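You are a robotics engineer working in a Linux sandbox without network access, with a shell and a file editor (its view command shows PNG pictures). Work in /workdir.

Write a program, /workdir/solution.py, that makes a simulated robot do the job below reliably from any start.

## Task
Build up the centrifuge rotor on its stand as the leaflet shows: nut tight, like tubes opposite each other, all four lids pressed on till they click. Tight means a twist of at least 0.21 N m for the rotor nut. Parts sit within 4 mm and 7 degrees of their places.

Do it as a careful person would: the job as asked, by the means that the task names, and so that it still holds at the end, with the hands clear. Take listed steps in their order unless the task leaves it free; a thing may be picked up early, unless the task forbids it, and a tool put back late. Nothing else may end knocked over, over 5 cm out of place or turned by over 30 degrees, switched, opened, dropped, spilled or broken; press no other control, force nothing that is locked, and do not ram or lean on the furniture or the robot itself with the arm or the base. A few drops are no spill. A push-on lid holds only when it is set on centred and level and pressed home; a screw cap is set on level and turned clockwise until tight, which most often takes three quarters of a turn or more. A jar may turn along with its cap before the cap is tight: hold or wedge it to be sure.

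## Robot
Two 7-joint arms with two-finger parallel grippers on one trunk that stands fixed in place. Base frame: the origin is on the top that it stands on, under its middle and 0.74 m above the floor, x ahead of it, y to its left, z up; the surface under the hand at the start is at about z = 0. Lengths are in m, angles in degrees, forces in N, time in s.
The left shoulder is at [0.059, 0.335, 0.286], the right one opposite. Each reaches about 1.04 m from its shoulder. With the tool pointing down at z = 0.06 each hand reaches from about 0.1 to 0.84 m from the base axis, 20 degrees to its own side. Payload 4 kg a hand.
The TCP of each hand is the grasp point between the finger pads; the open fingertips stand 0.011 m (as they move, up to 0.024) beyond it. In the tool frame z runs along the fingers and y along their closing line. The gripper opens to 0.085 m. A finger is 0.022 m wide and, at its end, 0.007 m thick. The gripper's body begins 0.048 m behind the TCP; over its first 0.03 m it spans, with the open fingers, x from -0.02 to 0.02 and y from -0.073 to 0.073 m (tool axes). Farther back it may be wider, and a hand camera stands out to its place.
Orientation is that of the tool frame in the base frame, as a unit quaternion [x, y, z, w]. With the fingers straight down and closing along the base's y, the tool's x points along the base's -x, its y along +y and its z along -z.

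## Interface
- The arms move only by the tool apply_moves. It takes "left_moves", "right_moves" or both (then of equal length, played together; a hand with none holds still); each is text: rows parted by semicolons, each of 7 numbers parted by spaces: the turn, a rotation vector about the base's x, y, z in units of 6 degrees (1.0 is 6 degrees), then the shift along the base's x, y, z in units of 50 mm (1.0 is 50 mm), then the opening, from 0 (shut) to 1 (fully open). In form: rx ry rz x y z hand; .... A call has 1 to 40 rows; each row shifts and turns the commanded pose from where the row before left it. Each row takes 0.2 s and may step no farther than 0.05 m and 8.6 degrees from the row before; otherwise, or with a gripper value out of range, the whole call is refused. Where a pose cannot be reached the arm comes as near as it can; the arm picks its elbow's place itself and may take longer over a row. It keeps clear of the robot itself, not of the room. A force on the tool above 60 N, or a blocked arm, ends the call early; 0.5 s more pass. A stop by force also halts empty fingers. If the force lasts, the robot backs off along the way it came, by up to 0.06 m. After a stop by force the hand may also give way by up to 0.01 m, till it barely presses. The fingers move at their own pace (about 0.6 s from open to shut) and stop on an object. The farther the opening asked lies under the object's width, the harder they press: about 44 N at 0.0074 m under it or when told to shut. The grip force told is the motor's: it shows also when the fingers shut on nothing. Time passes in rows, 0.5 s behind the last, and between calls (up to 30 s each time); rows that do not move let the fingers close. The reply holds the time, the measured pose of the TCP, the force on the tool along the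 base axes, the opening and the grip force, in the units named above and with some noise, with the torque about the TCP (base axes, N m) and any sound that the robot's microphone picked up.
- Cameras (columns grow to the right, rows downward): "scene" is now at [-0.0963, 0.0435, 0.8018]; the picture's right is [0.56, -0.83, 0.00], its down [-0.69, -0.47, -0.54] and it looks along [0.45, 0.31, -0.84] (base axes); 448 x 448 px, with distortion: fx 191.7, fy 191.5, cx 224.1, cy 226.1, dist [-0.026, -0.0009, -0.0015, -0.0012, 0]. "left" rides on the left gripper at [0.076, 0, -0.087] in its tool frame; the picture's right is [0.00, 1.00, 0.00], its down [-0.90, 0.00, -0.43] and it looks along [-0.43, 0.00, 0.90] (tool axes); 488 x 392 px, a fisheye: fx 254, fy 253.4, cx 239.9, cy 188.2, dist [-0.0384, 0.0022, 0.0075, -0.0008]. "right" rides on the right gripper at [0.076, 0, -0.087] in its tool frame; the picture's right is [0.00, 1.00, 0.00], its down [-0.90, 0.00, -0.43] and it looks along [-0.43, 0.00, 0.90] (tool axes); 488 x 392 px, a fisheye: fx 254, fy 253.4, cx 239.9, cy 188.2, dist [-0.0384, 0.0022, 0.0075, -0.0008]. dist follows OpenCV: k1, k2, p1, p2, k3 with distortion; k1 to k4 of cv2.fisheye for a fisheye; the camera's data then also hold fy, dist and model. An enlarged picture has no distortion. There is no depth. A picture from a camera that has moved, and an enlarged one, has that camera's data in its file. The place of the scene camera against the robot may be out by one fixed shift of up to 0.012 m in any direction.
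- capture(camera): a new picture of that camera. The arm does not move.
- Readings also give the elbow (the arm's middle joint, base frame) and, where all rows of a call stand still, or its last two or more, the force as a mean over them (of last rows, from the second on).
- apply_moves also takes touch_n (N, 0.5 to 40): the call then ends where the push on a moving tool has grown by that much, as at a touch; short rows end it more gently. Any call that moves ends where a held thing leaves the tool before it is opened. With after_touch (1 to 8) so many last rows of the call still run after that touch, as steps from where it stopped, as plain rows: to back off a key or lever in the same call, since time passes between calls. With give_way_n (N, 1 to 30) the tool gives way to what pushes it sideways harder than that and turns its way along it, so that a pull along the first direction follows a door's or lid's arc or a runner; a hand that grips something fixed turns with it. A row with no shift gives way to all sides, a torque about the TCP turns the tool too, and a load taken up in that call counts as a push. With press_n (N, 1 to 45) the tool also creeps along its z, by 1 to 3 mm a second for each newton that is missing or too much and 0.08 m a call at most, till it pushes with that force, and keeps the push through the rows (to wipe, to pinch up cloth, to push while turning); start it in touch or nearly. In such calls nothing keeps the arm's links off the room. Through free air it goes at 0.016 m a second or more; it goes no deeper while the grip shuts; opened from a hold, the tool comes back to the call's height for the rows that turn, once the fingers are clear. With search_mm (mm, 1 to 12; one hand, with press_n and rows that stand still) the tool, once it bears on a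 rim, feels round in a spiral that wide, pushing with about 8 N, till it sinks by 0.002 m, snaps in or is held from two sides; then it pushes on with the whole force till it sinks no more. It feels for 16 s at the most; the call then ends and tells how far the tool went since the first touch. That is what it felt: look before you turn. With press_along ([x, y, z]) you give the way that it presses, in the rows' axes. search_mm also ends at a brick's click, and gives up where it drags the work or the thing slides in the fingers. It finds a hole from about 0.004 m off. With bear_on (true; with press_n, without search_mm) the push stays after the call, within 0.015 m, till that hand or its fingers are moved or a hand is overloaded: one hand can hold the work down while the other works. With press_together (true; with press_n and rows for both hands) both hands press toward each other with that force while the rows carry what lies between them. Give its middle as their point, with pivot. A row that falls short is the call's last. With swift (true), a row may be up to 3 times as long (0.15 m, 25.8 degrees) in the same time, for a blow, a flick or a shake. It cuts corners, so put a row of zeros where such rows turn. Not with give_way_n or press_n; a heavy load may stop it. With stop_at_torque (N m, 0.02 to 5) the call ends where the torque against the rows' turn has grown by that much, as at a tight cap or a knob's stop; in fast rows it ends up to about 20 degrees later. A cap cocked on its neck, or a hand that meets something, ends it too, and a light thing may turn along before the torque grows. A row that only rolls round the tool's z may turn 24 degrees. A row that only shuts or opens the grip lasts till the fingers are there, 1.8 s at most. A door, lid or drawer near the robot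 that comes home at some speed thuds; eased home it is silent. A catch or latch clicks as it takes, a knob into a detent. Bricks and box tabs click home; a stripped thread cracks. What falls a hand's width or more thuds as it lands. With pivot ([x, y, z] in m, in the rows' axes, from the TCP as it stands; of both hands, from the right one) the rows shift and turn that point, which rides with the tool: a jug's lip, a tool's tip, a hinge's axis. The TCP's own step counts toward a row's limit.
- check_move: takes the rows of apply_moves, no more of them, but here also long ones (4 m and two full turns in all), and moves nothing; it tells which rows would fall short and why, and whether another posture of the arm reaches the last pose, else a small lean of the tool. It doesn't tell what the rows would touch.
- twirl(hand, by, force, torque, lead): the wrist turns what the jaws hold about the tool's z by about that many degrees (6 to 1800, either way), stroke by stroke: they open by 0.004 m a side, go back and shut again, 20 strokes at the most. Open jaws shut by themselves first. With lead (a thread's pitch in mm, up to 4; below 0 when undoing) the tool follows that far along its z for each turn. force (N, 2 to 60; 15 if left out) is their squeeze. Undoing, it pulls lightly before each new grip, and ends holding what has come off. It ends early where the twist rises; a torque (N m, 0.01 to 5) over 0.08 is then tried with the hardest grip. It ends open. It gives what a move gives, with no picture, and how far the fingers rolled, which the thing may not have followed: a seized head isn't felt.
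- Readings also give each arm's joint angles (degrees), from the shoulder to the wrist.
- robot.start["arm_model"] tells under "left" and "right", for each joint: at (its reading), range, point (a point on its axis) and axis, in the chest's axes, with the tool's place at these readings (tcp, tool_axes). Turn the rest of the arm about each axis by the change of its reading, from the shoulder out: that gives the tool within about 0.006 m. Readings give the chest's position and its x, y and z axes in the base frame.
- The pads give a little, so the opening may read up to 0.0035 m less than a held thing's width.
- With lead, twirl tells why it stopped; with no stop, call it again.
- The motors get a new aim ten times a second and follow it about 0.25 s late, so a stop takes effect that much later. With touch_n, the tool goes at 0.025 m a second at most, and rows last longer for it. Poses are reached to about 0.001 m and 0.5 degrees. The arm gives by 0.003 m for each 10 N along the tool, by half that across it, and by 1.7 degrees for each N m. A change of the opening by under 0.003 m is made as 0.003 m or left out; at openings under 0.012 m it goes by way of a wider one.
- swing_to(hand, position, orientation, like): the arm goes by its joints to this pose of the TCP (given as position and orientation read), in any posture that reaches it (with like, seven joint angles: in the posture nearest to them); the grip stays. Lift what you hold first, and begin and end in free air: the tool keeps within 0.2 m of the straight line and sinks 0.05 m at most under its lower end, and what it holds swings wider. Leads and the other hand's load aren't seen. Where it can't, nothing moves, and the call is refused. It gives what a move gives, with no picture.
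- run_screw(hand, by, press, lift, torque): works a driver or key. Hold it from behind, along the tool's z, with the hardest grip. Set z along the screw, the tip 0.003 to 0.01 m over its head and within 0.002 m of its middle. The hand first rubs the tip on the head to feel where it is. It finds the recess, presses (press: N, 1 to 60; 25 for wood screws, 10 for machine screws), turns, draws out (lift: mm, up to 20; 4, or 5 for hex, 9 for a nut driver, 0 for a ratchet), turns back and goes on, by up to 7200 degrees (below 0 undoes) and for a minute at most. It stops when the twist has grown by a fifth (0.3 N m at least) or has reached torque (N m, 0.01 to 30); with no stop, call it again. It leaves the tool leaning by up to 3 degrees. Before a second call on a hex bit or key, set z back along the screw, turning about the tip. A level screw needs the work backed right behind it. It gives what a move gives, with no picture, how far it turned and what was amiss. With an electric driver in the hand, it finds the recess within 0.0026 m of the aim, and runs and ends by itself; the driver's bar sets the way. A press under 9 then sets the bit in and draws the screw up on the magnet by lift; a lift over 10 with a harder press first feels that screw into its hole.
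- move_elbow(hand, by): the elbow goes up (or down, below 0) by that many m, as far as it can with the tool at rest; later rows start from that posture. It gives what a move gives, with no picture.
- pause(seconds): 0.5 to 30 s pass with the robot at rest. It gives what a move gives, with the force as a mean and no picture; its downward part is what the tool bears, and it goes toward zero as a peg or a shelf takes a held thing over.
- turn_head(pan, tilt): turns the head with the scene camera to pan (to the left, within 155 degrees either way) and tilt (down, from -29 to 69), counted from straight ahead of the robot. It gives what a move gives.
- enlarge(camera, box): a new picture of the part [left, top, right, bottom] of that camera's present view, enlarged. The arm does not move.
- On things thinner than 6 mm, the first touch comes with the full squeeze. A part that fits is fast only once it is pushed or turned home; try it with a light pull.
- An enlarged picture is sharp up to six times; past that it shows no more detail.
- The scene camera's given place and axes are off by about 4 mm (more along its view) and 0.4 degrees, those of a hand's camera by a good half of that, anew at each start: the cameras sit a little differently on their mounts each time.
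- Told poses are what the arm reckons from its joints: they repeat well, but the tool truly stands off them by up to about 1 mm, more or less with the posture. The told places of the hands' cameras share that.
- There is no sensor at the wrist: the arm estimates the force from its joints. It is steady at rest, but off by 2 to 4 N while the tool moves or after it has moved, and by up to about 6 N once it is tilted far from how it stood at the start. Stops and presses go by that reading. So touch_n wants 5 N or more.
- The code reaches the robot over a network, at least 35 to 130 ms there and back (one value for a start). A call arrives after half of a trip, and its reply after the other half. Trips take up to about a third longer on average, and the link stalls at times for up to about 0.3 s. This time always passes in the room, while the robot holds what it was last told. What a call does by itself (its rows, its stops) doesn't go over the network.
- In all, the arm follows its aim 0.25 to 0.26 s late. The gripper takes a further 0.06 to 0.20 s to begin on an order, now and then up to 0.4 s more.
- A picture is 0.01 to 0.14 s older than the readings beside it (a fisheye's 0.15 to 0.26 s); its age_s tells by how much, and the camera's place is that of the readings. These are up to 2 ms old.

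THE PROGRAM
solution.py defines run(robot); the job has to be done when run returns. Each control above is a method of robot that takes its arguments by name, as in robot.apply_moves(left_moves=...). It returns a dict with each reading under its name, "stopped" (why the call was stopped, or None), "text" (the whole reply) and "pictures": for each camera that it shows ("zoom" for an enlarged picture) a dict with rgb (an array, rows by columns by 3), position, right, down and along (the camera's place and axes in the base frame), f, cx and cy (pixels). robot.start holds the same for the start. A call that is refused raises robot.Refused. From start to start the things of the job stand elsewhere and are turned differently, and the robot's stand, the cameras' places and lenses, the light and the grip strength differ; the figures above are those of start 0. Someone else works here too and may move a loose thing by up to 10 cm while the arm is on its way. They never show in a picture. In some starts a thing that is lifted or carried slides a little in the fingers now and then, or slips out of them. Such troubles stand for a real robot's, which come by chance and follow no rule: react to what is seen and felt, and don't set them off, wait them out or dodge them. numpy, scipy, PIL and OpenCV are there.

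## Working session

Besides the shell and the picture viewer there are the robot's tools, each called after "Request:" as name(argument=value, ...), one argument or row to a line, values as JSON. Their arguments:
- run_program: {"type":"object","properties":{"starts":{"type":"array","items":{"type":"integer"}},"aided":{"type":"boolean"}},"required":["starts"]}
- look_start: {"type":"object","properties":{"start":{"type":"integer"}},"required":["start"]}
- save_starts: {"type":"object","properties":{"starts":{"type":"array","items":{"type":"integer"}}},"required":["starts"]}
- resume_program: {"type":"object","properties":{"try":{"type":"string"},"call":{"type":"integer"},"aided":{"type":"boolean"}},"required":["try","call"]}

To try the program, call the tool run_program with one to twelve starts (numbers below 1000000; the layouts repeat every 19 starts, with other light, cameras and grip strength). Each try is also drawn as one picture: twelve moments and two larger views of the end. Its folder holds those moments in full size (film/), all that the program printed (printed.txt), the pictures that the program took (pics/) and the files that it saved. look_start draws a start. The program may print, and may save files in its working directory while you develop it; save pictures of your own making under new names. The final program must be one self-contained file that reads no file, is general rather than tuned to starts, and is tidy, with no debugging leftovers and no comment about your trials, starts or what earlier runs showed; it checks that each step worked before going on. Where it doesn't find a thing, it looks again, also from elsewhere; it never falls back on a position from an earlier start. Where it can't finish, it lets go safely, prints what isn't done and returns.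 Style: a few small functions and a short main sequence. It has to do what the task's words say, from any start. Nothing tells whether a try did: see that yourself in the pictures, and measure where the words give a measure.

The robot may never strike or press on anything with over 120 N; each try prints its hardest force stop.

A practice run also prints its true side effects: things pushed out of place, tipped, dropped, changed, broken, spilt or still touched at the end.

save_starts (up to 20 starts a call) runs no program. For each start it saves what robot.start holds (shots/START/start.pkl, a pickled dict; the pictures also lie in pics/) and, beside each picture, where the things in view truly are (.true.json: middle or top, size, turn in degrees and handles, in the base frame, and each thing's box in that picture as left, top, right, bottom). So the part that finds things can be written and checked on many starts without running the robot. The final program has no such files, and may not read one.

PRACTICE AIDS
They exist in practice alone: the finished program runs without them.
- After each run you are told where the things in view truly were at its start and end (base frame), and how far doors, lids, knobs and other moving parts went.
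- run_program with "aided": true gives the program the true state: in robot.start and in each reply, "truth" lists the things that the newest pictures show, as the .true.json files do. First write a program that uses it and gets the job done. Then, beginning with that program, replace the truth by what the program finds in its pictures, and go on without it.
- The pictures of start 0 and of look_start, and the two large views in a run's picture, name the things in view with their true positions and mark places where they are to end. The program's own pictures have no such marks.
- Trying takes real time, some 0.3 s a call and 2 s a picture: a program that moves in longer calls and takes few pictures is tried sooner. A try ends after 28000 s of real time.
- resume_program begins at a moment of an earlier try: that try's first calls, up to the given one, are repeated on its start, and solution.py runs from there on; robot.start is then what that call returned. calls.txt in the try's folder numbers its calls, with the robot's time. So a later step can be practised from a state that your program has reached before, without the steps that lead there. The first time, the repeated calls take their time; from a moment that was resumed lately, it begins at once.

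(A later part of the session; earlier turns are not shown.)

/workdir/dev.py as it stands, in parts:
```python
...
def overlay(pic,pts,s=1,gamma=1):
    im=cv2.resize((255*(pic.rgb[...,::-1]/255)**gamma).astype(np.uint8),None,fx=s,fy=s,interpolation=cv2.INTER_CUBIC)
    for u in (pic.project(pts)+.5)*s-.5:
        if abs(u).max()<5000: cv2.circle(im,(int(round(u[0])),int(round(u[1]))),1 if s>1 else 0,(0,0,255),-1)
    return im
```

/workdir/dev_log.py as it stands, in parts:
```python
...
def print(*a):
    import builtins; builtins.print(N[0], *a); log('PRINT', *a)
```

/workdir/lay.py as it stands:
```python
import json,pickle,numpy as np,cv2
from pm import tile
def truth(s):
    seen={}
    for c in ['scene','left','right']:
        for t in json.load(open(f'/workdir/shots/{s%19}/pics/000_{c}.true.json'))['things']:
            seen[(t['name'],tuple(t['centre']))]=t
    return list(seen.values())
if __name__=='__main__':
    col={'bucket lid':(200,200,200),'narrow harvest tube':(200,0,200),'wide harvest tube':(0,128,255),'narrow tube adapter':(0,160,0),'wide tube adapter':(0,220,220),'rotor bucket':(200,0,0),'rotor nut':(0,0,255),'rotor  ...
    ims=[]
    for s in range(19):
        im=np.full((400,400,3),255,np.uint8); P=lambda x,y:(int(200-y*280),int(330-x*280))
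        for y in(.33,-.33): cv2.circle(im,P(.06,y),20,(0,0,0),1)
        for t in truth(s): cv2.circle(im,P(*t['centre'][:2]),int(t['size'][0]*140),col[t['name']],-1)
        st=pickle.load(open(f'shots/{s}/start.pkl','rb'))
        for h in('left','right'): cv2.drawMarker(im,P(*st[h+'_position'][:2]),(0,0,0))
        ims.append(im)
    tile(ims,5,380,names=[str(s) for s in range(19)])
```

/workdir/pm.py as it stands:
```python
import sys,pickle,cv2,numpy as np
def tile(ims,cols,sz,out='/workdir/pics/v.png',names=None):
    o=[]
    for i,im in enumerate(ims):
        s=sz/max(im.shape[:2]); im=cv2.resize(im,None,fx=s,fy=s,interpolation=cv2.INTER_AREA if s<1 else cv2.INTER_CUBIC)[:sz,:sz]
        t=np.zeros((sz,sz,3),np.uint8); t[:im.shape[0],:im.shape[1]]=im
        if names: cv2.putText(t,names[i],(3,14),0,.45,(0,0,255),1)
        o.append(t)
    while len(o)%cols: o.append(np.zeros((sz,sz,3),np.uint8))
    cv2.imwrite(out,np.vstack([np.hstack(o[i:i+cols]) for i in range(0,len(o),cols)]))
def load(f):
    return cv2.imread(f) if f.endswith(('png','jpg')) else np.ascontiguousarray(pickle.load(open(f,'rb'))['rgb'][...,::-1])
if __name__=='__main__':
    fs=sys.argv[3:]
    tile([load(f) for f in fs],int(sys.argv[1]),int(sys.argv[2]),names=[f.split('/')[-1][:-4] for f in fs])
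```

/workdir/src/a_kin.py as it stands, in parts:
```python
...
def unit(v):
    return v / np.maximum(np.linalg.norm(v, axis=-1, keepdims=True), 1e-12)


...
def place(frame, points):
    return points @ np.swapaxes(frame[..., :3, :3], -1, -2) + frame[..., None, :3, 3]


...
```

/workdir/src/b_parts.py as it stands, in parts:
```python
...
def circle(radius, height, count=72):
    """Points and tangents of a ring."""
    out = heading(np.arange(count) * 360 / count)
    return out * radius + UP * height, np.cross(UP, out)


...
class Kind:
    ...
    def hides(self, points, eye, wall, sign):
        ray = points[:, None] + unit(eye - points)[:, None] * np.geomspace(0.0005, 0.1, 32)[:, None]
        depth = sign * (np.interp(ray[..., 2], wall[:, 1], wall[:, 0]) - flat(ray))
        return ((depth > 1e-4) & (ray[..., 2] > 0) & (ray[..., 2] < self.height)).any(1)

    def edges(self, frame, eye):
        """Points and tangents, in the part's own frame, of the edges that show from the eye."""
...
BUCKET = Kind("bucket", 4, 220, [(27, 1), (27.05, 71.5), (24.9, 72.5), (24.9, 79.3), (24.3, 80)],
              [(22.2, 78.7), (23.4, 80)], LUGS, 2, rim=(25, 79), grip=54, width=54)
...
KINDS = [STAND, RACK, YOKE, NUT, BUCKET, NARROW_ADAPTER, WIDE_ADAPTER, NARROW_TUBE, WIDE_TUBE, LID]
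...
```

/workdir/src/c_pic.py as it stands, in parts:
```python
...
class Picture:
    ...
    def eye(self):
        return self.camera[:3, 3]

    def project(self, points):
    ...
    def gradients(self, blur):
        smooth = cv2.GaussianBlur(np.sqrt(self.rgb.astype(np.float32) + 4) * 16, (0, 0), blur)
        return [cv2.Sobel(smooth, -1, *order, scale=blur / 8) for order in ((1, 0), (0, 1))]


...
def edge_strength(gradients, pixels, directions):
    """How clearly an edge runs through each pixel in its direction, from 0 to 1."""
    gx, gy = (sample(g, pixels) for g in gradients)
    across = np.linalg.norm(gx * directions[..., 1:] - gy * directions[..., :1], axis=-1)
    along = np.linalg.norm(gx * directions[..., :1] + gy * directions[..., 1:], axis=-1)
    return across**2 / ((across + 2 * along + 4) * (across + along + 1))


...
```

```bash
cd /workdir && grep -v -E '^[0-9]+ (apply|swing)' runs/013_start44/log.txt | cut -c1-200 | head -64 | tail -50; echo;  grep -v -E '^[0-9]+ (apply|swing)' runs/013_start45/log.txt | cut -c1-200 | head -56 | tail -42
```

```text
   58 fit yoke held score 0.36 foot [485.2 -175.6 168.2] d=[0.6 -0.3 -1.8][-0.0 -0.0 0.1] truth-fit [-0.2 0.6 1.8] tilt 0
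   68 fit yoke score 0.54 foot [454.2 -125.1 60.4] d=[-0.1 0.3 -0.6][0.0 0.0 0.4] truth-fit [-0.2 1.1 0.6] tilt 0
PLAN nut None at [282.5 -216.5 0.0] yaw -110 pitch 15
   73 fit nut score 0.54 foot [279.5 -219.1 0.0] d=[-3.0 -2.6 0.0][0.0 0.0 0.0] truth-fit [0.5 1.1 0.0] tilt 0
   76 fit nut score 0.51 foot [279.9 -219.0 -0.2] d=[0.4 0.2 -0.2][0.0 0.0 0.0] truth-fit [0.1 1.0 0.2] tilt 0
   82 fit yoke score 0.51 foot [454.5 -125.1 61.0] d=[0.4 -0.0 0.0][0.0 0.0 0.0] truth-fit [-0.5 1.1 0.0] tilt 0
   83 fit nut held score 0.44 foot [401.8 -96.3 170.3] d=[0.3 0.3 0.0][-0.0 0.7 0.0] truth-fit [0.3 1.2 -0.3] tilt 0
   83 fit nut held score 0.44 foot [401.8 -96.3 170.3] d=[0.3 0.3 0.0][-0.0 0.8 0.0] truth-fit [0.4 1.2 -0.3] tilt 0
   93 fit nut score 0.52 foot [454.8 -124.3 103.3] d=[0.8 -0.1 -0.7][0.0 0.0 0.0] truth-fit [0.2 0.3 0.7] tilt 0
   95 fit nut score 0.46 foot [454.1 -124.5 104.0] d=[-0.3 0.6 0.0][0.0 0.0 0.0] truth-fit [0.9 0.5 0.0] tilt 0
   98 fit nut score 0.43 foot [454.6 -124.7 104.2] d=[-0.1 -0.6 0.2][0.0 0.0 0.0] truth-fit [0.4 0.7 -0.2] tilt 0
99 twirl {'by': 720} t=275.1/285 p=[454.6 -124.0 126.9] F=[-1.1 -0.5 0.6] w=47.3  ['fingers rolled: 720.0', 'strokes: 6']
100 twirl {'by': 720} t=336.1/341 p=[454.0 -124.0 124.9] F=[-2.0 0.4 1.2] w=47.3  ['fingers rolled: 720.0', 'strokes: 6']
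101 twirl {'by': 720} t=395.9/403 p=[453.6 -123.6 122.7] F=[-1.6 0.5 0.2] w=47.3  ['fingers rolled: 720.0', 'strokes: 6']
102 twirl {'by': 720} t=407.7/417 p=[453.5 -123.2 122.9] F=[-2.3 0.7 0.4] w=47.3  ['fingers rolled: 1.0', 'strokes: 2', 'stopped: the twist at the wrist rose to the torque asked for']
   107 fit nut score 0.43 foot [454.3 -124.6 94.9] d=[0.4 0.3 -0.1][0.0 0.0 0.0] truth-fit [0.7 0.6 0.1] tilt 0
PLAN bucket 0 at [632.5 -334.0 0.0] yaw 28 pitch 15
   112 fit bucket score 0.57 foot [630.5 -332.7 0.0] d=[-1.8 1.6 0.0][0.0 0.0 -0.2] truth-fit [0.5 0.7 0.0] tilt 0
   115 fit bucket score 0.50 foot [630.6 -332.5 -0.3] d=[0.1 0.1 -0.3][0.0 0.0 0.0] truth-fit [0.4 0.5 0.3] tilt 0
   121 fit yoke score 0.43 foot [453.8 -124.9 61.0] d=[-0.7 0.3 0.0][0.0 0.0 0.0] truth-fit [0.2 0.9 0.0] tilt 0
   122 fit bucket held score 0.47 foot [562.1 -163.7 169.5] d=[0.2 -0.1 -0.2][0.0 -0.1 -0.1] truth-fit [-0.0 0.8 0.5] tilt 0
   122 fit bucket held score 0.35 foot [569.7 -176.9 158.2] d=[5.2 -0.1 -12.3][0.0 -9.0 -1.0] truth-fit [-4.6 8.6 12.3] tilt 0
   132 fit bucket score 0.53 foot [531.1 -110.6 12.6] d=[0.1 -0.6 -0.4][0.0 0.0 0.2] truth-fit [-0.1 0.6 0.4] tilt 0
PLAN bucket 2 at [680.0 -236.5 0.0] yaw -54 pitch 15
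   137 fit bucket score 0.56 foot [679.8 -237.9 0.0] d=[-1.3 0.6 0.0][0.0 0.0 -2.6] truth-fit [0.2 0.9 0.0] tilt 0
   140 fit bucket score 0.51 foot [680.0 -237.9 -0.5] d=[-0.1 -0.2 -0.5][0.0 0.0 -0.0] truth-fit [-0.0 0.9 0.5] tilt 0
   146 fit yoke score 0.42 foot [454.6 -125.6 61.0] d=[0.6 -0.8 0.0][0.0 0.0 -0.0] truth-fit [-0.6 1.6 0.0] tilt 0
   147 fit bucket held score 0.45 foot [344.2 -89.4 168.0] d=[-0.3 0.2 -1.2][0.0 -0.3 0.2] truth-fit [-0.2 0.5 1.0] tilt 0
   147 fit bucket held score 0.45 foot [344.2 -89.4 168.1] d=[-0.3 0.2 -1.2][0.0 -0.3 0.1] truth-fit [-0.2 0.5 0.9] tilt 0
   157 fit bucket score 0.61 foot [377.9 -140.4 12.5] d=[-0.7 0.0 -0.5][0.0 0.0 0.1] truth-fit [0.1 1.4 0.5] tilt 0
PLAN bucket 1 at [527.5 -284.0 0.0] yaw -20 pitch 10
   162 fit bucket score 0.55 foot [528.3 -285.9 0.0] d=[0.8 -1.9 0.0][0.0 0.0 -0.3] truth-fit [0.7 0.9 0.0] tilt 0
   165 fit bucket score 0.46 foot [528.3 -285.9 -0.8] d=[-0.0 -0.0 -0.8][0.0 0.0 -0.0] truth-fit [0.7 0.9 0.8] tilt 0
   171 fit yoke score 0.43 foot [454.3 -125.2 61.0] d=[-0.2 0.4 -0.0][0.0 0.0 -0.0] truth-fit [-0.3 1.2 0.0] tilt 0
   172 fit bucket held score 0.46 foot [381.0 -39.6 168.3] d=[-0.1 0.4 -0.7][0.0 -0.2 -0.3] truth-fit [0.7 0.5 0.7] tilt 0
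   172 fit bucket held score 0.46 foot [381.0 -39.6 168.3] d=[-0.1 0.4 -0.7][0.0 -0.2 -0.3] truth-fit [0.8 0.5 0.7] tilt 0
   182 fit bucket score 0.61 foot [439.9 -48.1 12.5] d=[-0.2 0.4 -0.5][0.0 0.0 0.3] truth-fit [0.1 1.1 0.5] tilt 0
PLAN bucket 3 at [860.0 -76.5 0.0] yaw 22 pitch 30
   187 fit bucket score 0.58 foot [858.5 -76.3 0.0] d=[0.7 1.3 0.0][0.0 0.0 -2.7] truth-fit [0.5 0.3 0.0] tilt 0
   190 fit bucket score 0.57 foot [859.0 -76.3 -0.6] d=[-0.1 -0.4 -0.6][0.0 0.0 0.0] truth-fit [0.0 0.3 0.6] tilt 0
   196 fit yoke score 0.38 foot [453.7 -124.8 61.0] d=[-0.5 0.5 0.0][0.0 0.0 0.0] truth-fit [0.3 0.8 0.0] tilt 0
   197 fit bucket held score 0.45 foot [488.3 -284.5 165.8] d=[-2.1 0.6 -3.9][-0.0 0.3 -0.2] truth-fit [-0.5 0.8 4.2] tilt 1
   197 fit bucket held score 0.47 foot [486.0 -275.9 168.7] d=[-3.5 0.5 -1.5][-0.0 6.9 2.3] truth-fit [0.7 -3.4 1.6] tilt 1
   207 fit bucket score 0.46 foot [468.5 -202.6 7.4] d=[-0.4 1.2 -5.6][0.0 0.0 -0.1] truth-fit [-0.5 2.6 5.6] tilt 1
PRINT bucket: the bucket is not home
STOCK [('stand', '[454.3 -125.4]', 0.85), ('rack', '[660.0 -21.5]', 0.3), ('narrow adapter', '[322.5 -279.0]', 0.63), ('narrow adapter', '[160.0 -274.0]', 0.62), ('wide adapter', '[432.5 -324.0]', 0.7
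STOCK [('stand', '[454.3 -125.4]', 0.85), ('rack', '[667.5 -24.0]', 0.38), ('narrow adapter', '[322.5 -279.0]', 0.63), ('narrow adapter', '[160.0 -274.0]', 0.62), ('wide adapter', '[432.5 -324.0]', 0.
STOCK [('stand', '[454.3 -125.4]', 0.85), ('rack', '[662.5 -24.0]', 0.4), ('narrow adapter', '[322.5 -279.0]', 0.63), ('narrow adapter', '[160.0 -274.0]', 0.63), ('wide adapter', '[432.5 -324.0]', 0.8
PRINT bucket: no bucket can be taken
STOCK [('stand', '[454.3 -125.4]', 0.85), ('rack', '[660.0 -21.5]', 0.29), ('narrow adapter', '[160.0 -274.0]', 0.63), ('narrow adapter', '[322.5 -279.0]', 0.63), ('wide adapter', '[432.5 -324.0]', 0.

   58 fit yoke held score 0.38 foot [550.4 161.2 164.9] d=[-0.2 -0.8 -4.9][-0.0 3.5 -0.6] truth-fit [0.5 -0.7 5.1] tilt 0
   68 fit yoke score 0.55 foot [613.0 198.2 60.8] d=[0.2 0.6 -0.2][0.0 0.0 -1.7] truth-fit [1.0 -1.2 0.2] tilt 0
PLAN nut None at [252.5 384.0 0.0] yaw -120 pitch 20
   73 fit nut score 0.54 foot [250.1 382.7 0.0] d=[-2.4 -1.3 0.0][0.0 0.0 0.0] truth-fit [0.9 -0.7 0.0] tilt 0
   76 fit nut score 0.45 foot [250.2 382.9 -0.1] d=[0.1 0.2 -0.1][0.0 0.0 0.0] truth-fit [0.8 -0.9 0.1] tilt 0
   82 fit yoke score 0.55 foot [613.2 197.0 61.0] d=[-1.2 0.2 0.0][0.0 0.0 -0.0] truth-fit [0.8 0.0 0.0] tilt 0
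   83 fit nut held score 0.48 foot [571.6 249.1 169.8] d=[0.0 0.5 -0.3][0.0 0.5 -0.0] truth-fit [0.4 -0.1 0.2] tilt 0
   83 fit nut held score 0.49 foot [571.7 249.2 169.7] d=[0.1 0.4 -0.3][0.0 0.5 -0.0] truth-fit [0.4 -0.2 0.3] tilt 0
   93 fit nut score 0.43 foot [613.3 197.7 104.0] d=[0.7 0.2 0.0][0.0 0.0 0.0] truth-fit [0.7 -0.7 -0.0] tilt 0
   95 fit nut score 0.56 foot [613.3 197.7 104.0] d=[-0.0 -0.1 0.0][0.0 0.0 0.0] truth-fit [0.7 -0.7 0.0] tilt 0
   98 fit nut score 0.45 foot [613.1 197.5 104.0] d=[-0.2 0.1 -0.0][0.0 0.0 0.0] truth-fit [0.9 -0.5 0.0] tilt 0
99 twirl {'by': 720} t=267.2/280 p=[614.1 197.3 126.3] F=[0.1 -1.4 -1.1] w=47.6  ['fingers rolled: 720.0', 'strokes: 6']
100 twirl {'by': 720} t=327.8/336 p=[614.1 197.8 123.3] F=[0.3 -0.4 -0.5] w=47.6  ['fingers rolled: 720.0', 'strokes: 6']
101 twirl {'by': 720} t=388.9/403 p=[614.2 197.8 121.1] F=[0.5 -2.5 -0.5] w=47.2  ['fingers rolled: 720.0', 'strokes: 6']
102 twirl {'by': 720} t=412.3/430 p=[614.4 198.2 120.7] F=[0.5 -1.3 -0.4] w=46.4  ['fingers rolled: 77.0', 'strokes: 4', 'stopped: the twist at the wrist rose to the torque asked for']
   107 fit nut score 0.41 foot [612.9 197.5 95.1] d=[0.4 0.4 0.1][0.0 0.0 0.0] truth-fit [1.1 -0.5 -0.1] tilt 0
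PLAN bucket 0 at [607.5 384.0 0.0] yaw -30 pitch 15
   112 fit bucket score 0.57 foot [606.7 382.6 0.0] d=[0.5 1.5 0.0][0.0 0.0 0.2] truth-fit [1.3 -0.6 0.0] tilt 0
   115 fit bucket score 0.53 foot [606.7 382.3 -0.4] d=[-0.0 0.3 -0.4][0.0 0.0 0.0] truth-fit [1.3 -0.3 0.4] tilt 0
   121 fit yoke score 0.46 foot [612.6 197.9 61.0] d=[1.1 0.2 0.0][0.0 0.0 -0.2] truth-fit [1.4 -0.9 0.0] tilt 0
   122 fit bucket held score 0.48 foot [529.5 272.8 168.6] d=[-0.4 0.1 -0.6][0.0 0.0 -0.3] truth-fit [0.6 -0.0 0.4] tilt 0
   122 fit bucket held score 0.39 foot [525.1 273.1 162.8] d=[0.3 -0.0 -6.5][0.0 -3.2 -0.1] truth-fit [2.8 -0.2 6.2] tilt 0
   132 fit bucket score 0.58 foot [588.6 272.0 12.9] d=[-0.2 0.1 -0.1][0.0 0.0 -0.5] truth-fit [0.4 -0.0 0.1] tilt 0
PLAN bucket 2 at [320.0 306.5 0.0] yaw 122 pitch 20
   137 fit bucket score 0.64 foot [318.9 308.4 0.0] d=[2.1 0.7 0.0][0.0 0.0 -1.5] truth-fit [1.1 -0.4 0.0] tilt 0
   140 fit bucket score 0.55 foot [319.5 308.3 -0.6] d=[-0.1 -0.5 -0.6][0.0 0.0 -0.0] truth-fit [0.5 -0.3 0.6] tilt 0
   146 fit yoke score 0.47 foot [612.4 198.1 61.0] d=[0.2 0.2 0.0][0.0 0.0 -0.1] truth-fit [1.6 -1.1 0.0] tilt 0
   147 fit bucket held score 0.53 foot [583.9 80.4 168.8] d=[1.4 -0.1 -0.7][0.0 0.1 -0.7] truth-fit [0.1 -0.4 0.2] tilt 0
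   147 fit bucket held score 0.42 foot [578.1 75.4 163.6] d=[4.5 0.1 -6.0][0.0 -3.8 0.5] truth-fit [3.8 2.9 5.4] tilt 0
   157 fit bucket score 0.60 foot [636.2 123.6 12.3] d=[-0.4 -0.2 -0.7][0.0 0.0 0.3] truth-fit [0.8 -0.6 0.7] tilt 0
PLAN bucket 1 at [405.0 374.0 0.0] yaw -162 pitch 15
   162 fit bucket score 0.56 foot [404.7 372.4 0.0] d=[0.3 1.6 0.0][0.0 0.0 -2.5] truth-fit [0.3 -0.4 0.0] tilt 0
   165 fit bucket score 0.50 foot [404.5 372.5 -0.2] d=[0.2 -0.1 -0.2][0.0 0.0 0.0] truth-fit [0.5 -0.5 0.2] tilt 0
   171 fit yoke score 0.44 foot [612.7 197.6 61.0] d=[-0.6 -0.2 0.0][0.0 0.0 0.2] truth-fit [1.3 -0.6 0.0] tilt 0
   172 fit bucket held score 0.47 foot [497.9 219.4 169.7] d=[1.0 0.4 -0.4][-0.0 0.1 -0.8] truth-fit [1.2 -0.7 0.3] tilt 0
   172 fit bucket held score 0.39 foot [498.3 218.8 163.9] d=[1.6 0.5 -6.2][-0.0 1.3 -1.1] truth-fit [1.3 -0.7 6.1] tilt 0
   182 fit bucket score 0.46 foot [538.5 172.8 6.5] d=[0.3 -0.3 -6.5][0.0 0.0 -1.6] truth-fit [0.5 -0.8 6.5] tilt 0
PRINT bucket: the bucket is not home
STOCK [('stand', '[613.6 198.2]', 0.84), ('rack', '[410.0 181.5]', 0.41), ('bucket', '[230.0 314.0]', 0.5), ('narrow adapter', '[837.5 466.5]', 0.65), ('narrow adapter', '[685.0 466.5]', 0.61), ('wide
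STOCK [('stand', '[613.6 198.2]', 0.84), ('rack', '[410.0 181.5]', 0.41), ('bucket', '[230.0 316.5]', 0.61), ('narrow adapter', '[682.5 466.5]', 0.67), ('narrow adapter', '[837.5 466.5]', 0.66), ('wid
STOCK [('stand', '[613.6 198.2]', 0.84), ('rack', '[407.5 179.0]', 0.41), ('bucket', '[230.0 316.5]', 0.61), ('narrow adapter', '[682.5 466.5]', 0.67), ('narrow adapter', '[837.5 466.5]', 0.66), ('wid
PLAN bucket 1 at [230.0 316.5 0.0] yaw -168 pitch 30
```

```bash
cd /workdir && ls -la --time-style=full-iso runs/013_start*/log.txt runs/013_start*/film.png && cat dev.py && ls runs/013_start44 | head -20 && python - <<'E'
import pickle
d=pickle.load(open('runs/013_start44/f0197.pkl','rb'))
print({k:v for k,v in d.items() if k not in('rgb','truth')})
print(d['truth'])
E
```

```text
-rw-r--r-- 1 agent agent 1291740 1970-01-01 00:00:00.000000000 +0000 runs/013_start39/film.png
-rw-r--r-- 1 agent agent   20364 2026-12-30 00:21:25.523138473 +0000 runs/013_start39/log.txt
-rw-r--r-- 1 agent agent 1253645 1970-01-01 00:00:00.000000000 +0000 runs/013_start44/film.png
-rw-r--r-- 1 agent agent   38060 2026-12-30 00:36:24.830902993 +0000 runs/013_start44/log.txt
-rw-r--r-- 1 agent agent 1293913 1970-01-01 00:00:00.000000000 +0000 runs/013_start45/film.png
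-rw-r--r-- 1 agent agent   32175 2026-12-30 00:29:27.894859102 +0000 runs/013_start45/log.txt
import glob,pickle,time,sys
exec(''.join(open(f).read() for f in sorted(glob.glob('/workdir/src/*.py'))))
from pm import tile
from lay import truth
def L(f,c=np.eye(4)): return Picture(pickle.load(open(f,'rb')),c)
NAMES={'bucket lid':LID,'narrow harvest tube':NARROW_TUBE,'wide harvest tube':WIDE_TUBE,'narrow tube adapter':NARROW_ADAPTER,'wide tube adapter':WIDE_ADAPTER,'rotor bucket':BUCKET,'rotor nut':NUT,'rotor stand':STAND,'rotor yoke':YOKE}
def true_parts(s): return [Part(NAMES[t['name']],pose([*t['centre'][:2],t['foot_top_z'][0]],turn('z',t['yaw']+(90. if 'rotor bucket'==t['name'] else 0.)))) for t in truth(s)]
def overlay(pic,pts,s=1,gamma=1):
    im=cv2.resize((255*(pic.rgb[...,::-1]/255)**gamma).astype(np.uint8),None,fx=s,fy=s,interpolation=cv2.INTER_CUBIC)
    for u in (pic.project(pts)+.5)*s-.5:
        if abs(u).max()<5000: cv2.circle(im,(int(round(u[0])),int(round(u[1]))),1 if s>1 else 0,(0,0,255),-1)
    return im
calls.txt
f0029.pkl
f0032.pkl
f0035.pkl
f0038.pkl
f0041.pkl
f0044.pkl
f0048.pkl
f0051.pkl
f0057.pkl
f0058.pkl
f0068.pkl
f0073.pkl
f0076.pkl
f0082.pkl
f0083.pkl
f0093.pkl
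f0095.pkl
f0098.pkl
f0107.pkl
{'position': array([ 0.4863, -0.2723,  0.3783]), 'right': array([ 0.9723,  0.2336, -0.0062]), 'down': array([ 0.2322, -0.9685, -0.0898]), 'along': array([-0.027 ,  0.0859, -0.996 ]), 'f': 421.4, 'cx': 246.1, 'cy': 133.0, 'age_s': 0.231, 'n': 197, 'tool': array([[-0.19713313,  0.97233665, -0.12529955,  0.4903    ],
       [ 0.83718774,  0.23346664,  0.49458065, -0.2923    ],
       [ 0.51015216, -0.00740101, -0.86005232,  0.2647    ],
       [ 0.        ,  0.        ,  0.        ,  1.        ]]), 'corr': array([[ 9.99992723e-01, -3.40039642e-03, -1.72970468e-03,
         5.48246068e-04],
       [ 3.40297190e-03,  9.99993102e-01,  1.48821514e-03,
         1.44587372e-03],
       [ 1.72463223e-03, -1.49409044e-03,  9.99997397e-01,
         4.09858156e-03],
       [ 0.00000000e+00,  0.00000000e+00,  0.00000000e+00,
         1.00000000e+00]]), 'kind': 'bucket', 'frame': array([[-0.98293255,  0.18394211,  0.0029834 ,  0.48830806],
       [-0.18394791, -0.98293435, -0.00179854, -0.28701508],
       [ 0.00260166, -0.00231663,  0.99999393,  0.16971515],
       [ 0.        ,  0.        ,  0.        ,  1.        ]]), 'slack': [14, 0.6, 22, 0, 22, 4], 'pivot': array([[ 0.23345192,  0.97233665,  0.0029834 ,  0.48850496],
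       [-0.97235283,  0.23346664, -0.00179854, -0.28713378],
       [-0.00244531, -0.00740101,  0.99999393,  0.23571475],
       [ 0.        ,  0.        ,  0.        ,  1.        ]]), 'result': array([[-0.97471494,  0.22160095,  0.03332853,  0.48596109],
       [-0.22344729, -0.96740896, -0.11781004, -0.27588394],
       [ 0.00617867, -0.12248033,  0.99246451,  0.16870357],
       [ 0.        ,  0.        ,  0.        ,  1.        ]]), 'score': np.float64(0.46917591273951337)}
[{'name': 'rotor stand', 'centre': [0.455, -0.124, 0.056], 'size': [0.22, 0.22, 0.112], 'yaw': 0.0, 'tilt': 0, 'foot_top_z': [0.0, 0.112]}, {'name': 'rotor yoke', 'centre': [0.454, -0.124, 0.078], 'size': [0.174, 0.174, 0.034], 'yaw': 10.0, 'tilt': 0, 'foot_top_z': [0.061, 0.095]}, {'name': 'rotor bucket', 'centre': [0.44, -0.047, 0.053], 'size': [0.054, 0.069, 0.08], 'yaw': 101.0, 'tilt': 0, 'foot_top_z': [0.013, 0.094]}, {'name': 'wide tube adapter', 'centre': [0.519, -0.374, 0.044], 'size': [0.043, 0.043, 0.088], 'yaw': -177.0, 'tilt': 0, 'foot_top_z': [0.0, 0.088]}, {'name': 'wide harvest tube', 'centre': [0.672, -0.138, 0.058], 'size': [0.034, 0.034, 0.115], 'yaw': 64.0, 'tilt': 0, 'foot_top_z': [0.0, 0.115]}, {'name': 'rotor bucket', 'centre': [0.378, -0.139, 0.053], 'size': [0.054, 0.069, 0.08], 'yaw': 11.0, 'tilt': 0, 'foot_top_z': [0.013, 0.093]}, {'name': 'narrow tube adapter', 'centre': [0.322, -0.28, 0.044], 'size': [0.043, 0.043, 0.088], 'yaw': 79.0, 'tilt': 0, 'foot_top_z': [0.0, 0.088]}, {'name': 'narrow harvest tube', 'centre': [0.63, -0.052, 0.063], 'size': [0.021, 0.021, 0.115], 'yaw': 0.0, 'tilt': 0, 'foot_top_z': [0.005, 0.12]}, {'name': 'rotor bucket', 'centre': [0.531, -0.11, 0.053], 'size': [0.054, 0.069, 0.08], 'yaw': -169.0, 'tilt': 0, 'foot_top_z': [0.013, 0.093]}, {'name':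 'wide tube adapter', 'centre': [0.432, -0.324, 0.044], 'size': [0.043, 0.043, 0.088], 'yaw': 179.0, 'tilt': 0, 'foot_top_z': [0.0, 0.088]}, {'name': 'wide harvest tube', 'centre': [0.767, -0.019, 0.058], 'size': [0.034, 0.034, 0.115], 'yaw': -49.0, 'tilt': 0, 'foot_top_z': [0.0, 0.115]}, {'name': 'rotor bucket', 'centre': [0.488, -0.284, 0.21], 'size': [0.054, 0.069, 0.08], 'yaw': 102.0, 'tilt': 1, 'foot_top_z': [0.169, 0.25]}, {'name': 'narrow tube adapter', 'centre': [0.158, -0.274, 0.044], 'size': [0.043, 0.043, 0.088], 'yaw': 5.0, 'tilt': 0, 'foot_top_z': [0.0, 0.088]}, {'name': 'narrow harvest tube', 'centre': [0.694, -0.053, 0.063], 'size': [0.021, 0.021, 0.115], 'yaw': 0.0, 'tilt': 0, 'foot_top_z': [0.005, 0.12]}, {'name': 'rotor nut', 'centre': [0.455, -0.124, 0.104], 'size': [0.032, 0.032, 0.018], 'yaw': -115.0, 'tilt': 0, 'foot_top_z': [0.095, 0.113]}, {'name': 'bucket lid', 'centre': [0.872, -0.184, 0.03], 'size': [0.056, 0.056, 0.06], 'yaw': 151.0, 'tilt': 0, 'foot_top_z': [0.0, 0.06]}]
```

```bash
cd /workdir && cat >> dev.py <<'E'
def R(f):
    d=pickle.load(open(f,'rb')); d['rgb']=cv2.imdecode(d['rgb'],1); p=Picture(d,d['corr']); p.kind=next(k for k in KINDS if k.name==d['kind']); return p
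def f1(v, s=1): return '[' + ' '.join(f'{x*s:.1f}' for x in np.ravel(v)) + ']'
def show(p,frame,s=1,kind=None): return overlay(p,place(frame,(kind or p.kind).edges(frame,p.eye)[0]),s)
E
cat > t6.py <<'E'
from dev import *
ims=[]
for f in ['runs/013_start44/f0197.pkl','runs/013_start45/f0058.pkl','runs/013_start45/f0182.pkl']:
    p=R(f); print(p.rgb.shape)
    ims+=[p.rgb[...,::-1].copy(),show(p,p.data['frame']),show(p,p.data['result'])]
tile(ims,3,448)
E
cat pm.py; python t6.py
```

```text
import sys,pickle,cv2,numpy as np
def tile(ims,cols,sz,out='/workdir/pics/v.png',names=None):
    o=[]
    for i,im in enumerate(ims):
        s=sz/max(im.shape[:2]); im=cv2.resize(im,None,fx=s,fy=s,interpolation=cv2.INTER_AREA if s<1 else cv2.INTER_CUBIC)[:sz,:sz]
        t=np.zeros((sz,sz,3),np.uint8); t[:im.shape[0],:im.shape[1]]=im
        if names: cv2.putText(t,names[i],(3,14),0,.45,(0,0,255),1)
        o.append(t)
    while len(o)%cols: o.append(np.zeros((sz,sz,3),np.uint8))
    cv2.imwrite(out,np.vstack([np.hstack(o[i:i+cols]) for i in range(0,len(o),cols)]))
def load(f):
    return cv2.imread(f) if f.endswith(('png','jpg')) else np.ascontiguousarray(pickle.load(open(f,'rb'))['rgb'][...,::-1])
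if __name__=='__main__':
    fs=sys.argv[3:]
    tile([load(f) for f in fs],int(sys.argv[1]),int(sys.argv[2]),names=[f.split('/')[-1][:-4] for f in fs])
(488, 488, 3)
(488, 488, 3)
(488, 488, 3)
```

View /workdir/pics/v.png

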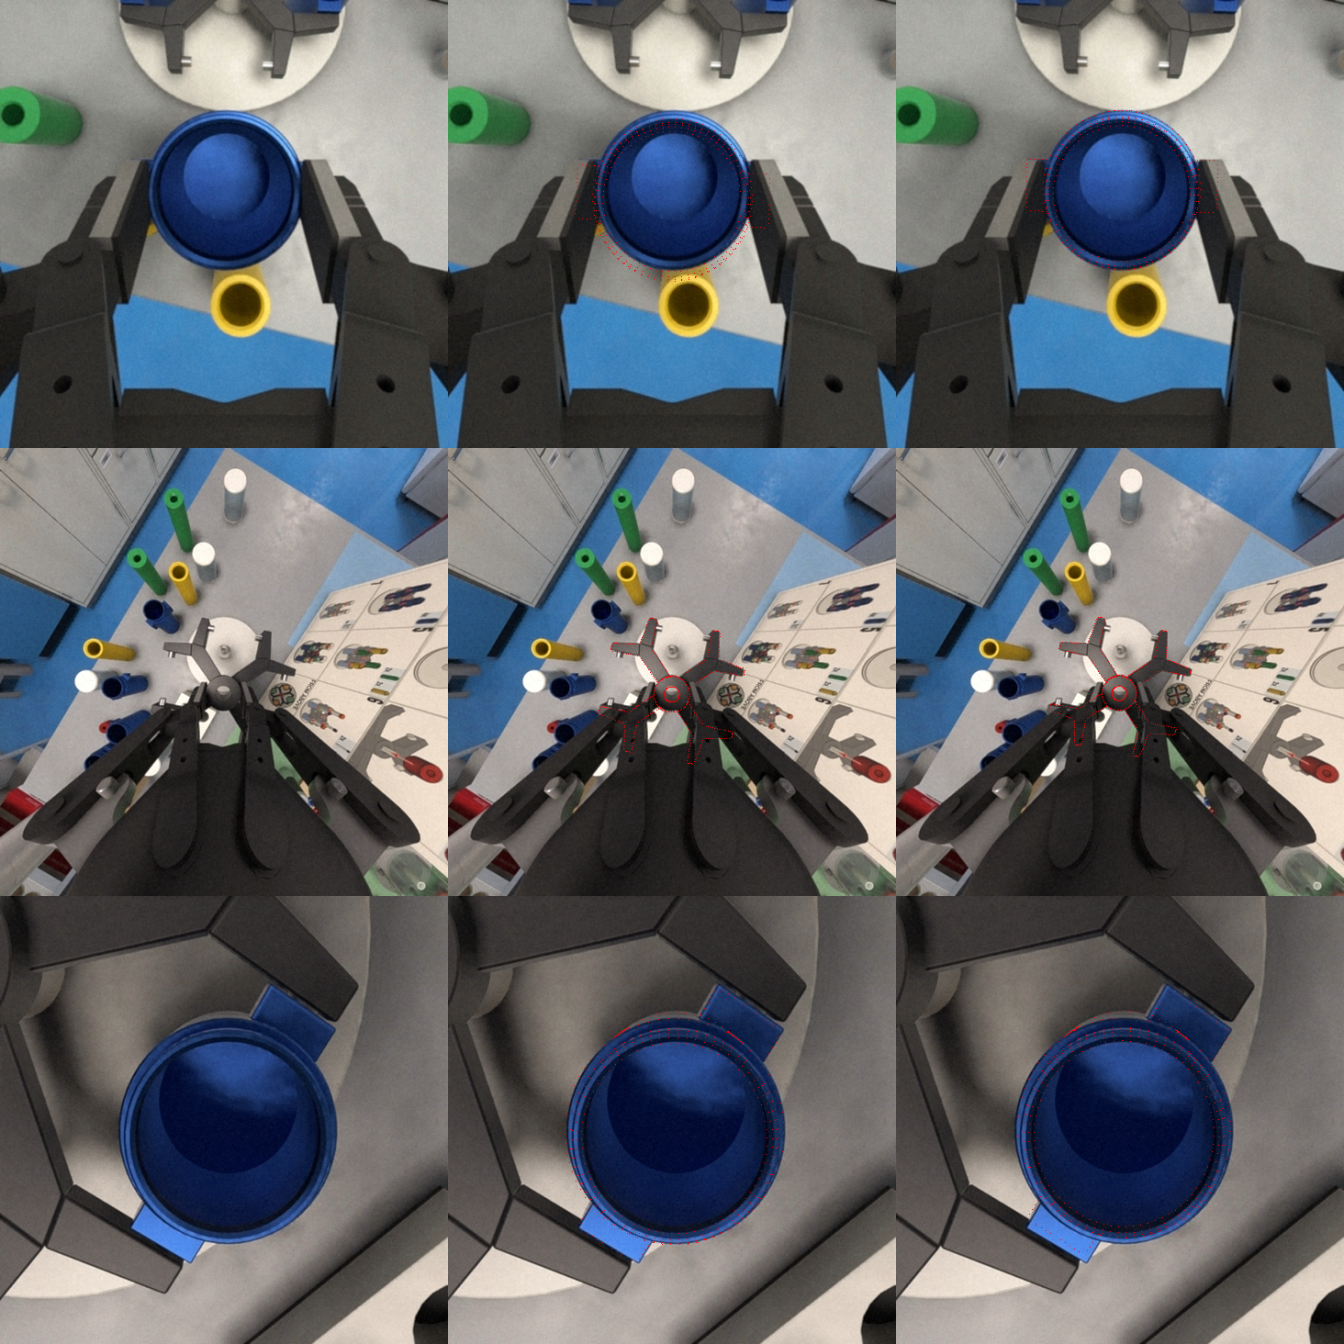

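```bash
cd /workdir && awk '$1>=108 && $1<=134' runs/013_start45/log.txt | cut -c1-150; grep -n "CAL" -B3 runs/013_start45/log.txt | cut -c1-120; head -12 runs/013_start45/log.txt | cut -c1-130
```

```text
108 apply  t=421.4/436 p=[613.5 236.6 310.6] F=[-0.2 -1.4 -0.9] w=85.2  
109 swing  t=424.1/438 p=[584.2 398.3 310.3] F=[-0.1 -1.2 -1.0] w=85.2 q=[-13, 22, 0, 80, -11, 67, 47] 
110 apply  t=425.7/439 p=[605.3 384.1 216.9] F=[-1.0 -0.8 1.2] w=85.2  
   112 fit bucket score 0.57 foot [606.7 382.6 0.0] d=[0.5 1.5 0.0][0.0 0.0 0.2] truth-fit [1.3 -0.6 0.0] tilt 0
113 apply  t=428.2/442 p=[604.2 384.5 115.8] F=[-0.3 -2.0 -0.7] w=66.4  
114 apply {'touch_n': 8} t=430.5/443 p=[604.2 384.1 77.1] F=[0.7 -2.0 -0.6] w=66.4  
   115 fit bucket score 0.53 foot [606.7 382.3 -0.4] d=[-0.0 0.3 -0.4][0.0 0.0 0.0] truth-fit [1.3 -0.3 0.4] tilt 0
116 apply  t=431.9/445 p=[604.3 384.1 77.4] F=[0.3 -1.9 -0.1] w=54.0  
117 apply  t=433.8/447 p=[603.7 383.7 218.2] F=[-0.8 -1.1 -2.1] w=54.0  
118 apply  t=435.4/449 p=[584.2 396.0 309.5] F=[-0.2 -2.1 -2.9] w=54.0  
119 swing  t=438.8/452 p=[525.7 272.9 310.3] F=[-0.1 0.3 -2.2] w=54.0 q=[9, 12, 2, 94, 1, 59, -6] 
120 apply  t=440.2/454 p=[526.0 273.5 246.6] F=[-1.5 -1.5 -2.8] w=54.0  
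   121 fit yoke score 0.46 foot [612.6 197.9 61.0] d=[1.1 0.2 0.0][0.0 0.0 -0.2] truth-fit [1.4 -0.9 0.0] tilt 0
   122 fit bucket held score 0.48 foot [529.5 272.8 168.6] d=[-0.4 0.1 -0.6][0.0 0.0 -0.3] truth-fit [0.6 -0.0 0.4] tilt 0
   122 fit bucket held score 0.39 foot [525.1 273.1 162.8] d=[0.3 -0.0 -6.5][0.0 -3.2 -0.1] truth-fit [2.8 -0.2 6.2] tilt 0
123 apply  t=442.5/458 p=[585.4 272.2 248.2] F=[-0.5 -1.0 -2.0] w=54.0  
124 apply {'touch_n': 10} t=446.3/461 p=[585.2 272.6 173.4] F=[0.3 -1.2 -3.5] w=54.0  
125 apply {'touch_n': 10} t=447.7/463 p=[584.9 272.0 156.4] F=[-0.3 -1.1 -3.4] w=54.0  
126 apply {'touch_n': 10} t=451.3/467 p=[585.7 272.2 90.8] F=[-3.1 -0.4 3.5] w=54.0  
127 apply  t=452.6/468 p=[585.7 272.2 90.7] F=[-1.1 -0.8 -0.8] w=66.4  
128 apply  t=454.6/470 p=[585.4 272.7 228.0] F=[-0.1 -1.6 -0.8] w=66.4  
129 apply  t=456.4/470 p=[564.8 273.1 309.6] F=[-0.3 -1.7 -1.0] w=66.4  
130 swing  t=458.4/472 p=[588.7 272.4 309.8] F=[-0.2 -2.6 -0.9] w=66.4 q=[6, 31, 0, 63, 0, 85, 4] 
131 apply  t=460.1/473 p=[548.9 279.1 210.3] F=[-0.3 -3.2 -0.4] w=85.2  
   132 fit bucket score 0.58 foot [588.6 272.0 12.9] d=[-0.2 0.1 -0.1][0.0 0.0 -0.5] truth-fit [0.4 -0.0 0.1] tilt 0
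133 apply  t=462.2/475 p=[548.7 278.8 309.3] F=[-1.2 -0.9 -0.5] w=85.2  
134 swing  t=470.1/480 p=[338.1 276.7 310.0] F=[0.4 -0.5 -1.2] w=85.2 q=[66, 11, 52, 101, 5, 87, -136] 
21-   41 fit wide adapter score 0.56 foot [462.4 447.1 0.6] d=[-5.1 0.6 0.6][0.0 0.0 0.0] truth-fit [1.6 -2.1 -0.6] tilt
22-42 apply  t=91.7/93 p=[467.5 446.1 320.4] F=[1.5 -0.2 -1.0] w=85.2  
23-   44 fit wide adapter score 0.59 foot [462.9 447.4 0.7] d=[-4.6 0.9 0.7][0.0 0.0 0.0] truth-fit [1.1 -2.4 -0.7] tilt
24:CAL True [1.0 1.0 2.1] [ 0.   -0.11 -0.32]
1 swing  t=6.4/4 p=[359.7 -429.4 449.6] F=[0.7 0.8 -0.5] w=85.2 q=[-6, 1, 13, 80, 0, 100, 18] 
2 apply  t=7.2/4 p=[409.7 586.8 338.4] F=[0.2 -0.1 0.1] w=85.2  
3 swing  t=12.4/7 p=[154.2 149.9 336.3] F=[-1.1 -1.2 0.1] w=85.2 q=[80, -18, -3, 117, 14, 79, -86] 
6 swing  t=16.7/10 p=[374.6 149.6 336.4] F=[-0.9 0.2 -0.3] w=85.2 q=[42, -2, 4, 105, 10, 65, -40] 
9 swing  t=20.1/13 p=[594.8 150.0 335.5] F=[-0.4 0.2 -0.5] w=85.2 q=[22, 25, 2, 71, 5, 70, -22] 
12 swing  t=23.0/15 p=[757.2 150.3 322.7] F=[-1.1 0.8 -1.2] w=85.2 q=[18, 42, 1, 47, 7, 67, -18] 
15 swing  t=26.6/18 p=[785.6 450.5 330.4] F=[-1.8 -0.6 -1.5] w=85.2 q=[-11, 50, 0, 27, -4, 83, 11] 
18 swing  t=30.7/21 p=[594.9 450.0 336.9] F=[0.0 -0.7 -1.0] w=85.2 q=[-16, 22, -1, 76, -4, 68, 16] 
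21 swing  t=34.1/24 p=[373.9 450.0 336.2] F=[-1.1 -1.0 0.0] w=85.2 q=[-25, -6, 2, 109, -7, 64, 29] 
24 swing  t=38.6/27 p=[154.8 449.7 336.1] F=[-0.7 0.3 0.1] w=85.2 q=[-78, -27, 2, 122, -14, 83, 81] 
STOCK [('stand', '[615.0 196.5]', 0.89), ('rack', '[410.0 179.0]', 0.41), ('yoke', '[875.0 179.0]', 0.39), ('nut', '[252.5 384.0]'
27 swing  t=65.7/74 p=[435.0 561.9 320.0] F=[-0.4 -1.2 -0.1] w=85.2 q=[-33, 18, -1, 82, 0, 80, 106] 
```

```bash
cd /workdir && cat > t7.py <<'E'
from dev import *
# floor ring of bucket: scan radius/height using well-fitted pictures
import itertools
acc=0;n=0
rs=np.arange(17,24,.25);zs=np.arange(0,14,.5)
for f in sorted(glob.glob('runs/01[13]_start*/f*.pkl')):
    p=R(f)
    if p.kind is not BUCKET or p.data['score']<.53 or p.data['pivot'] is not None or p.data['slack'][0]>8: continue
    fr=p.data['result']; g=p.gradients(1.2); eye=place(np.linalg.inv(fr),p.eye[None])[0]
    m=np.zeros((len(rs),len(zs)));c=0
    for (i,r),(j,z) in itertools.product(enumerate(rs),enumerate(zs)):
        pts,t=circle(r/1e3,z/1e3); vis=~BUCKET.hides(pts,eye,BUCKET.inside,-1)
        if vis.sum()<8: continue
        px=p.project(place(fr,pts[vis])); d=unit(p.project(place(fr,pts[vis]+1e-4*t[vis]))-px)
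        m[i,j]=edge_strength(g,px[None],d[None]).sum()
    if m.max()>0:
        i,j=np.unravel_index(m.argmax(),m.shape); print(f[5:],rs[i],zs[j],round(m.max(),1)); acc=acc+m
i,j=np.unravel_index(acc.argmax(),acc.shape); print(rs[i],zs[j],acc.max())
E
python t7.py | tail -25
```

```text
011_start0/f0165.pkl 22.0 6.0 18.6
011_start0/f0182.pkl 22.25 2.5 49.8
011_start0/f0195.pkl 22.25 4.5 49.7
011_start0/f0237.pkl 22.25 4.5 52.4
011_start0/f0258.pkl 22.25 4.0 50.5
013_start44/f0112.pkl 22.25 4.0 27.7
013_start44/f0132.pkl 21.75 8.5 28.3
013_start44/f0137.pkl 22.0 5.0 30.0
013_start44/f0157.pkl 22.0 5.5 30.8
013_start44/f0162.pkl 21.5 8.0 24.1
013_start44/f0182.pkl 22.0 6.0 28.3
013_start44/f0187.pkl 22.0 6.5 37.8
013_start44/f0190.pkl 22.25 4.0 40.6
013_start45/f0112.pkl 21.75 7.0 24.6
013_start45/f0115.pkl 19.0 13.0 7.0
013_start45/f0132.pkl 22.0 5.5 31.7
013_start45/f0137.pkl 22.25 3.0 35.8
013_start45/f0140.pkl 22.0 4.5 28.8
013_start45/f0157.pkl 22.0 5.5 30.4
013_start45/f0162.pkl 21.75 6.0 26.5
013_start45/f0260.pkl 22.25 3.0 41.5
013_start45/f0263.pkl 22.25 4.0 48.8
013_start45/f0364.pkl 21.75 8.5 30.7
013_start45/f0367.pkl 22.0 4.5 27.6
22.25 4.0 1007.0417672041729
```

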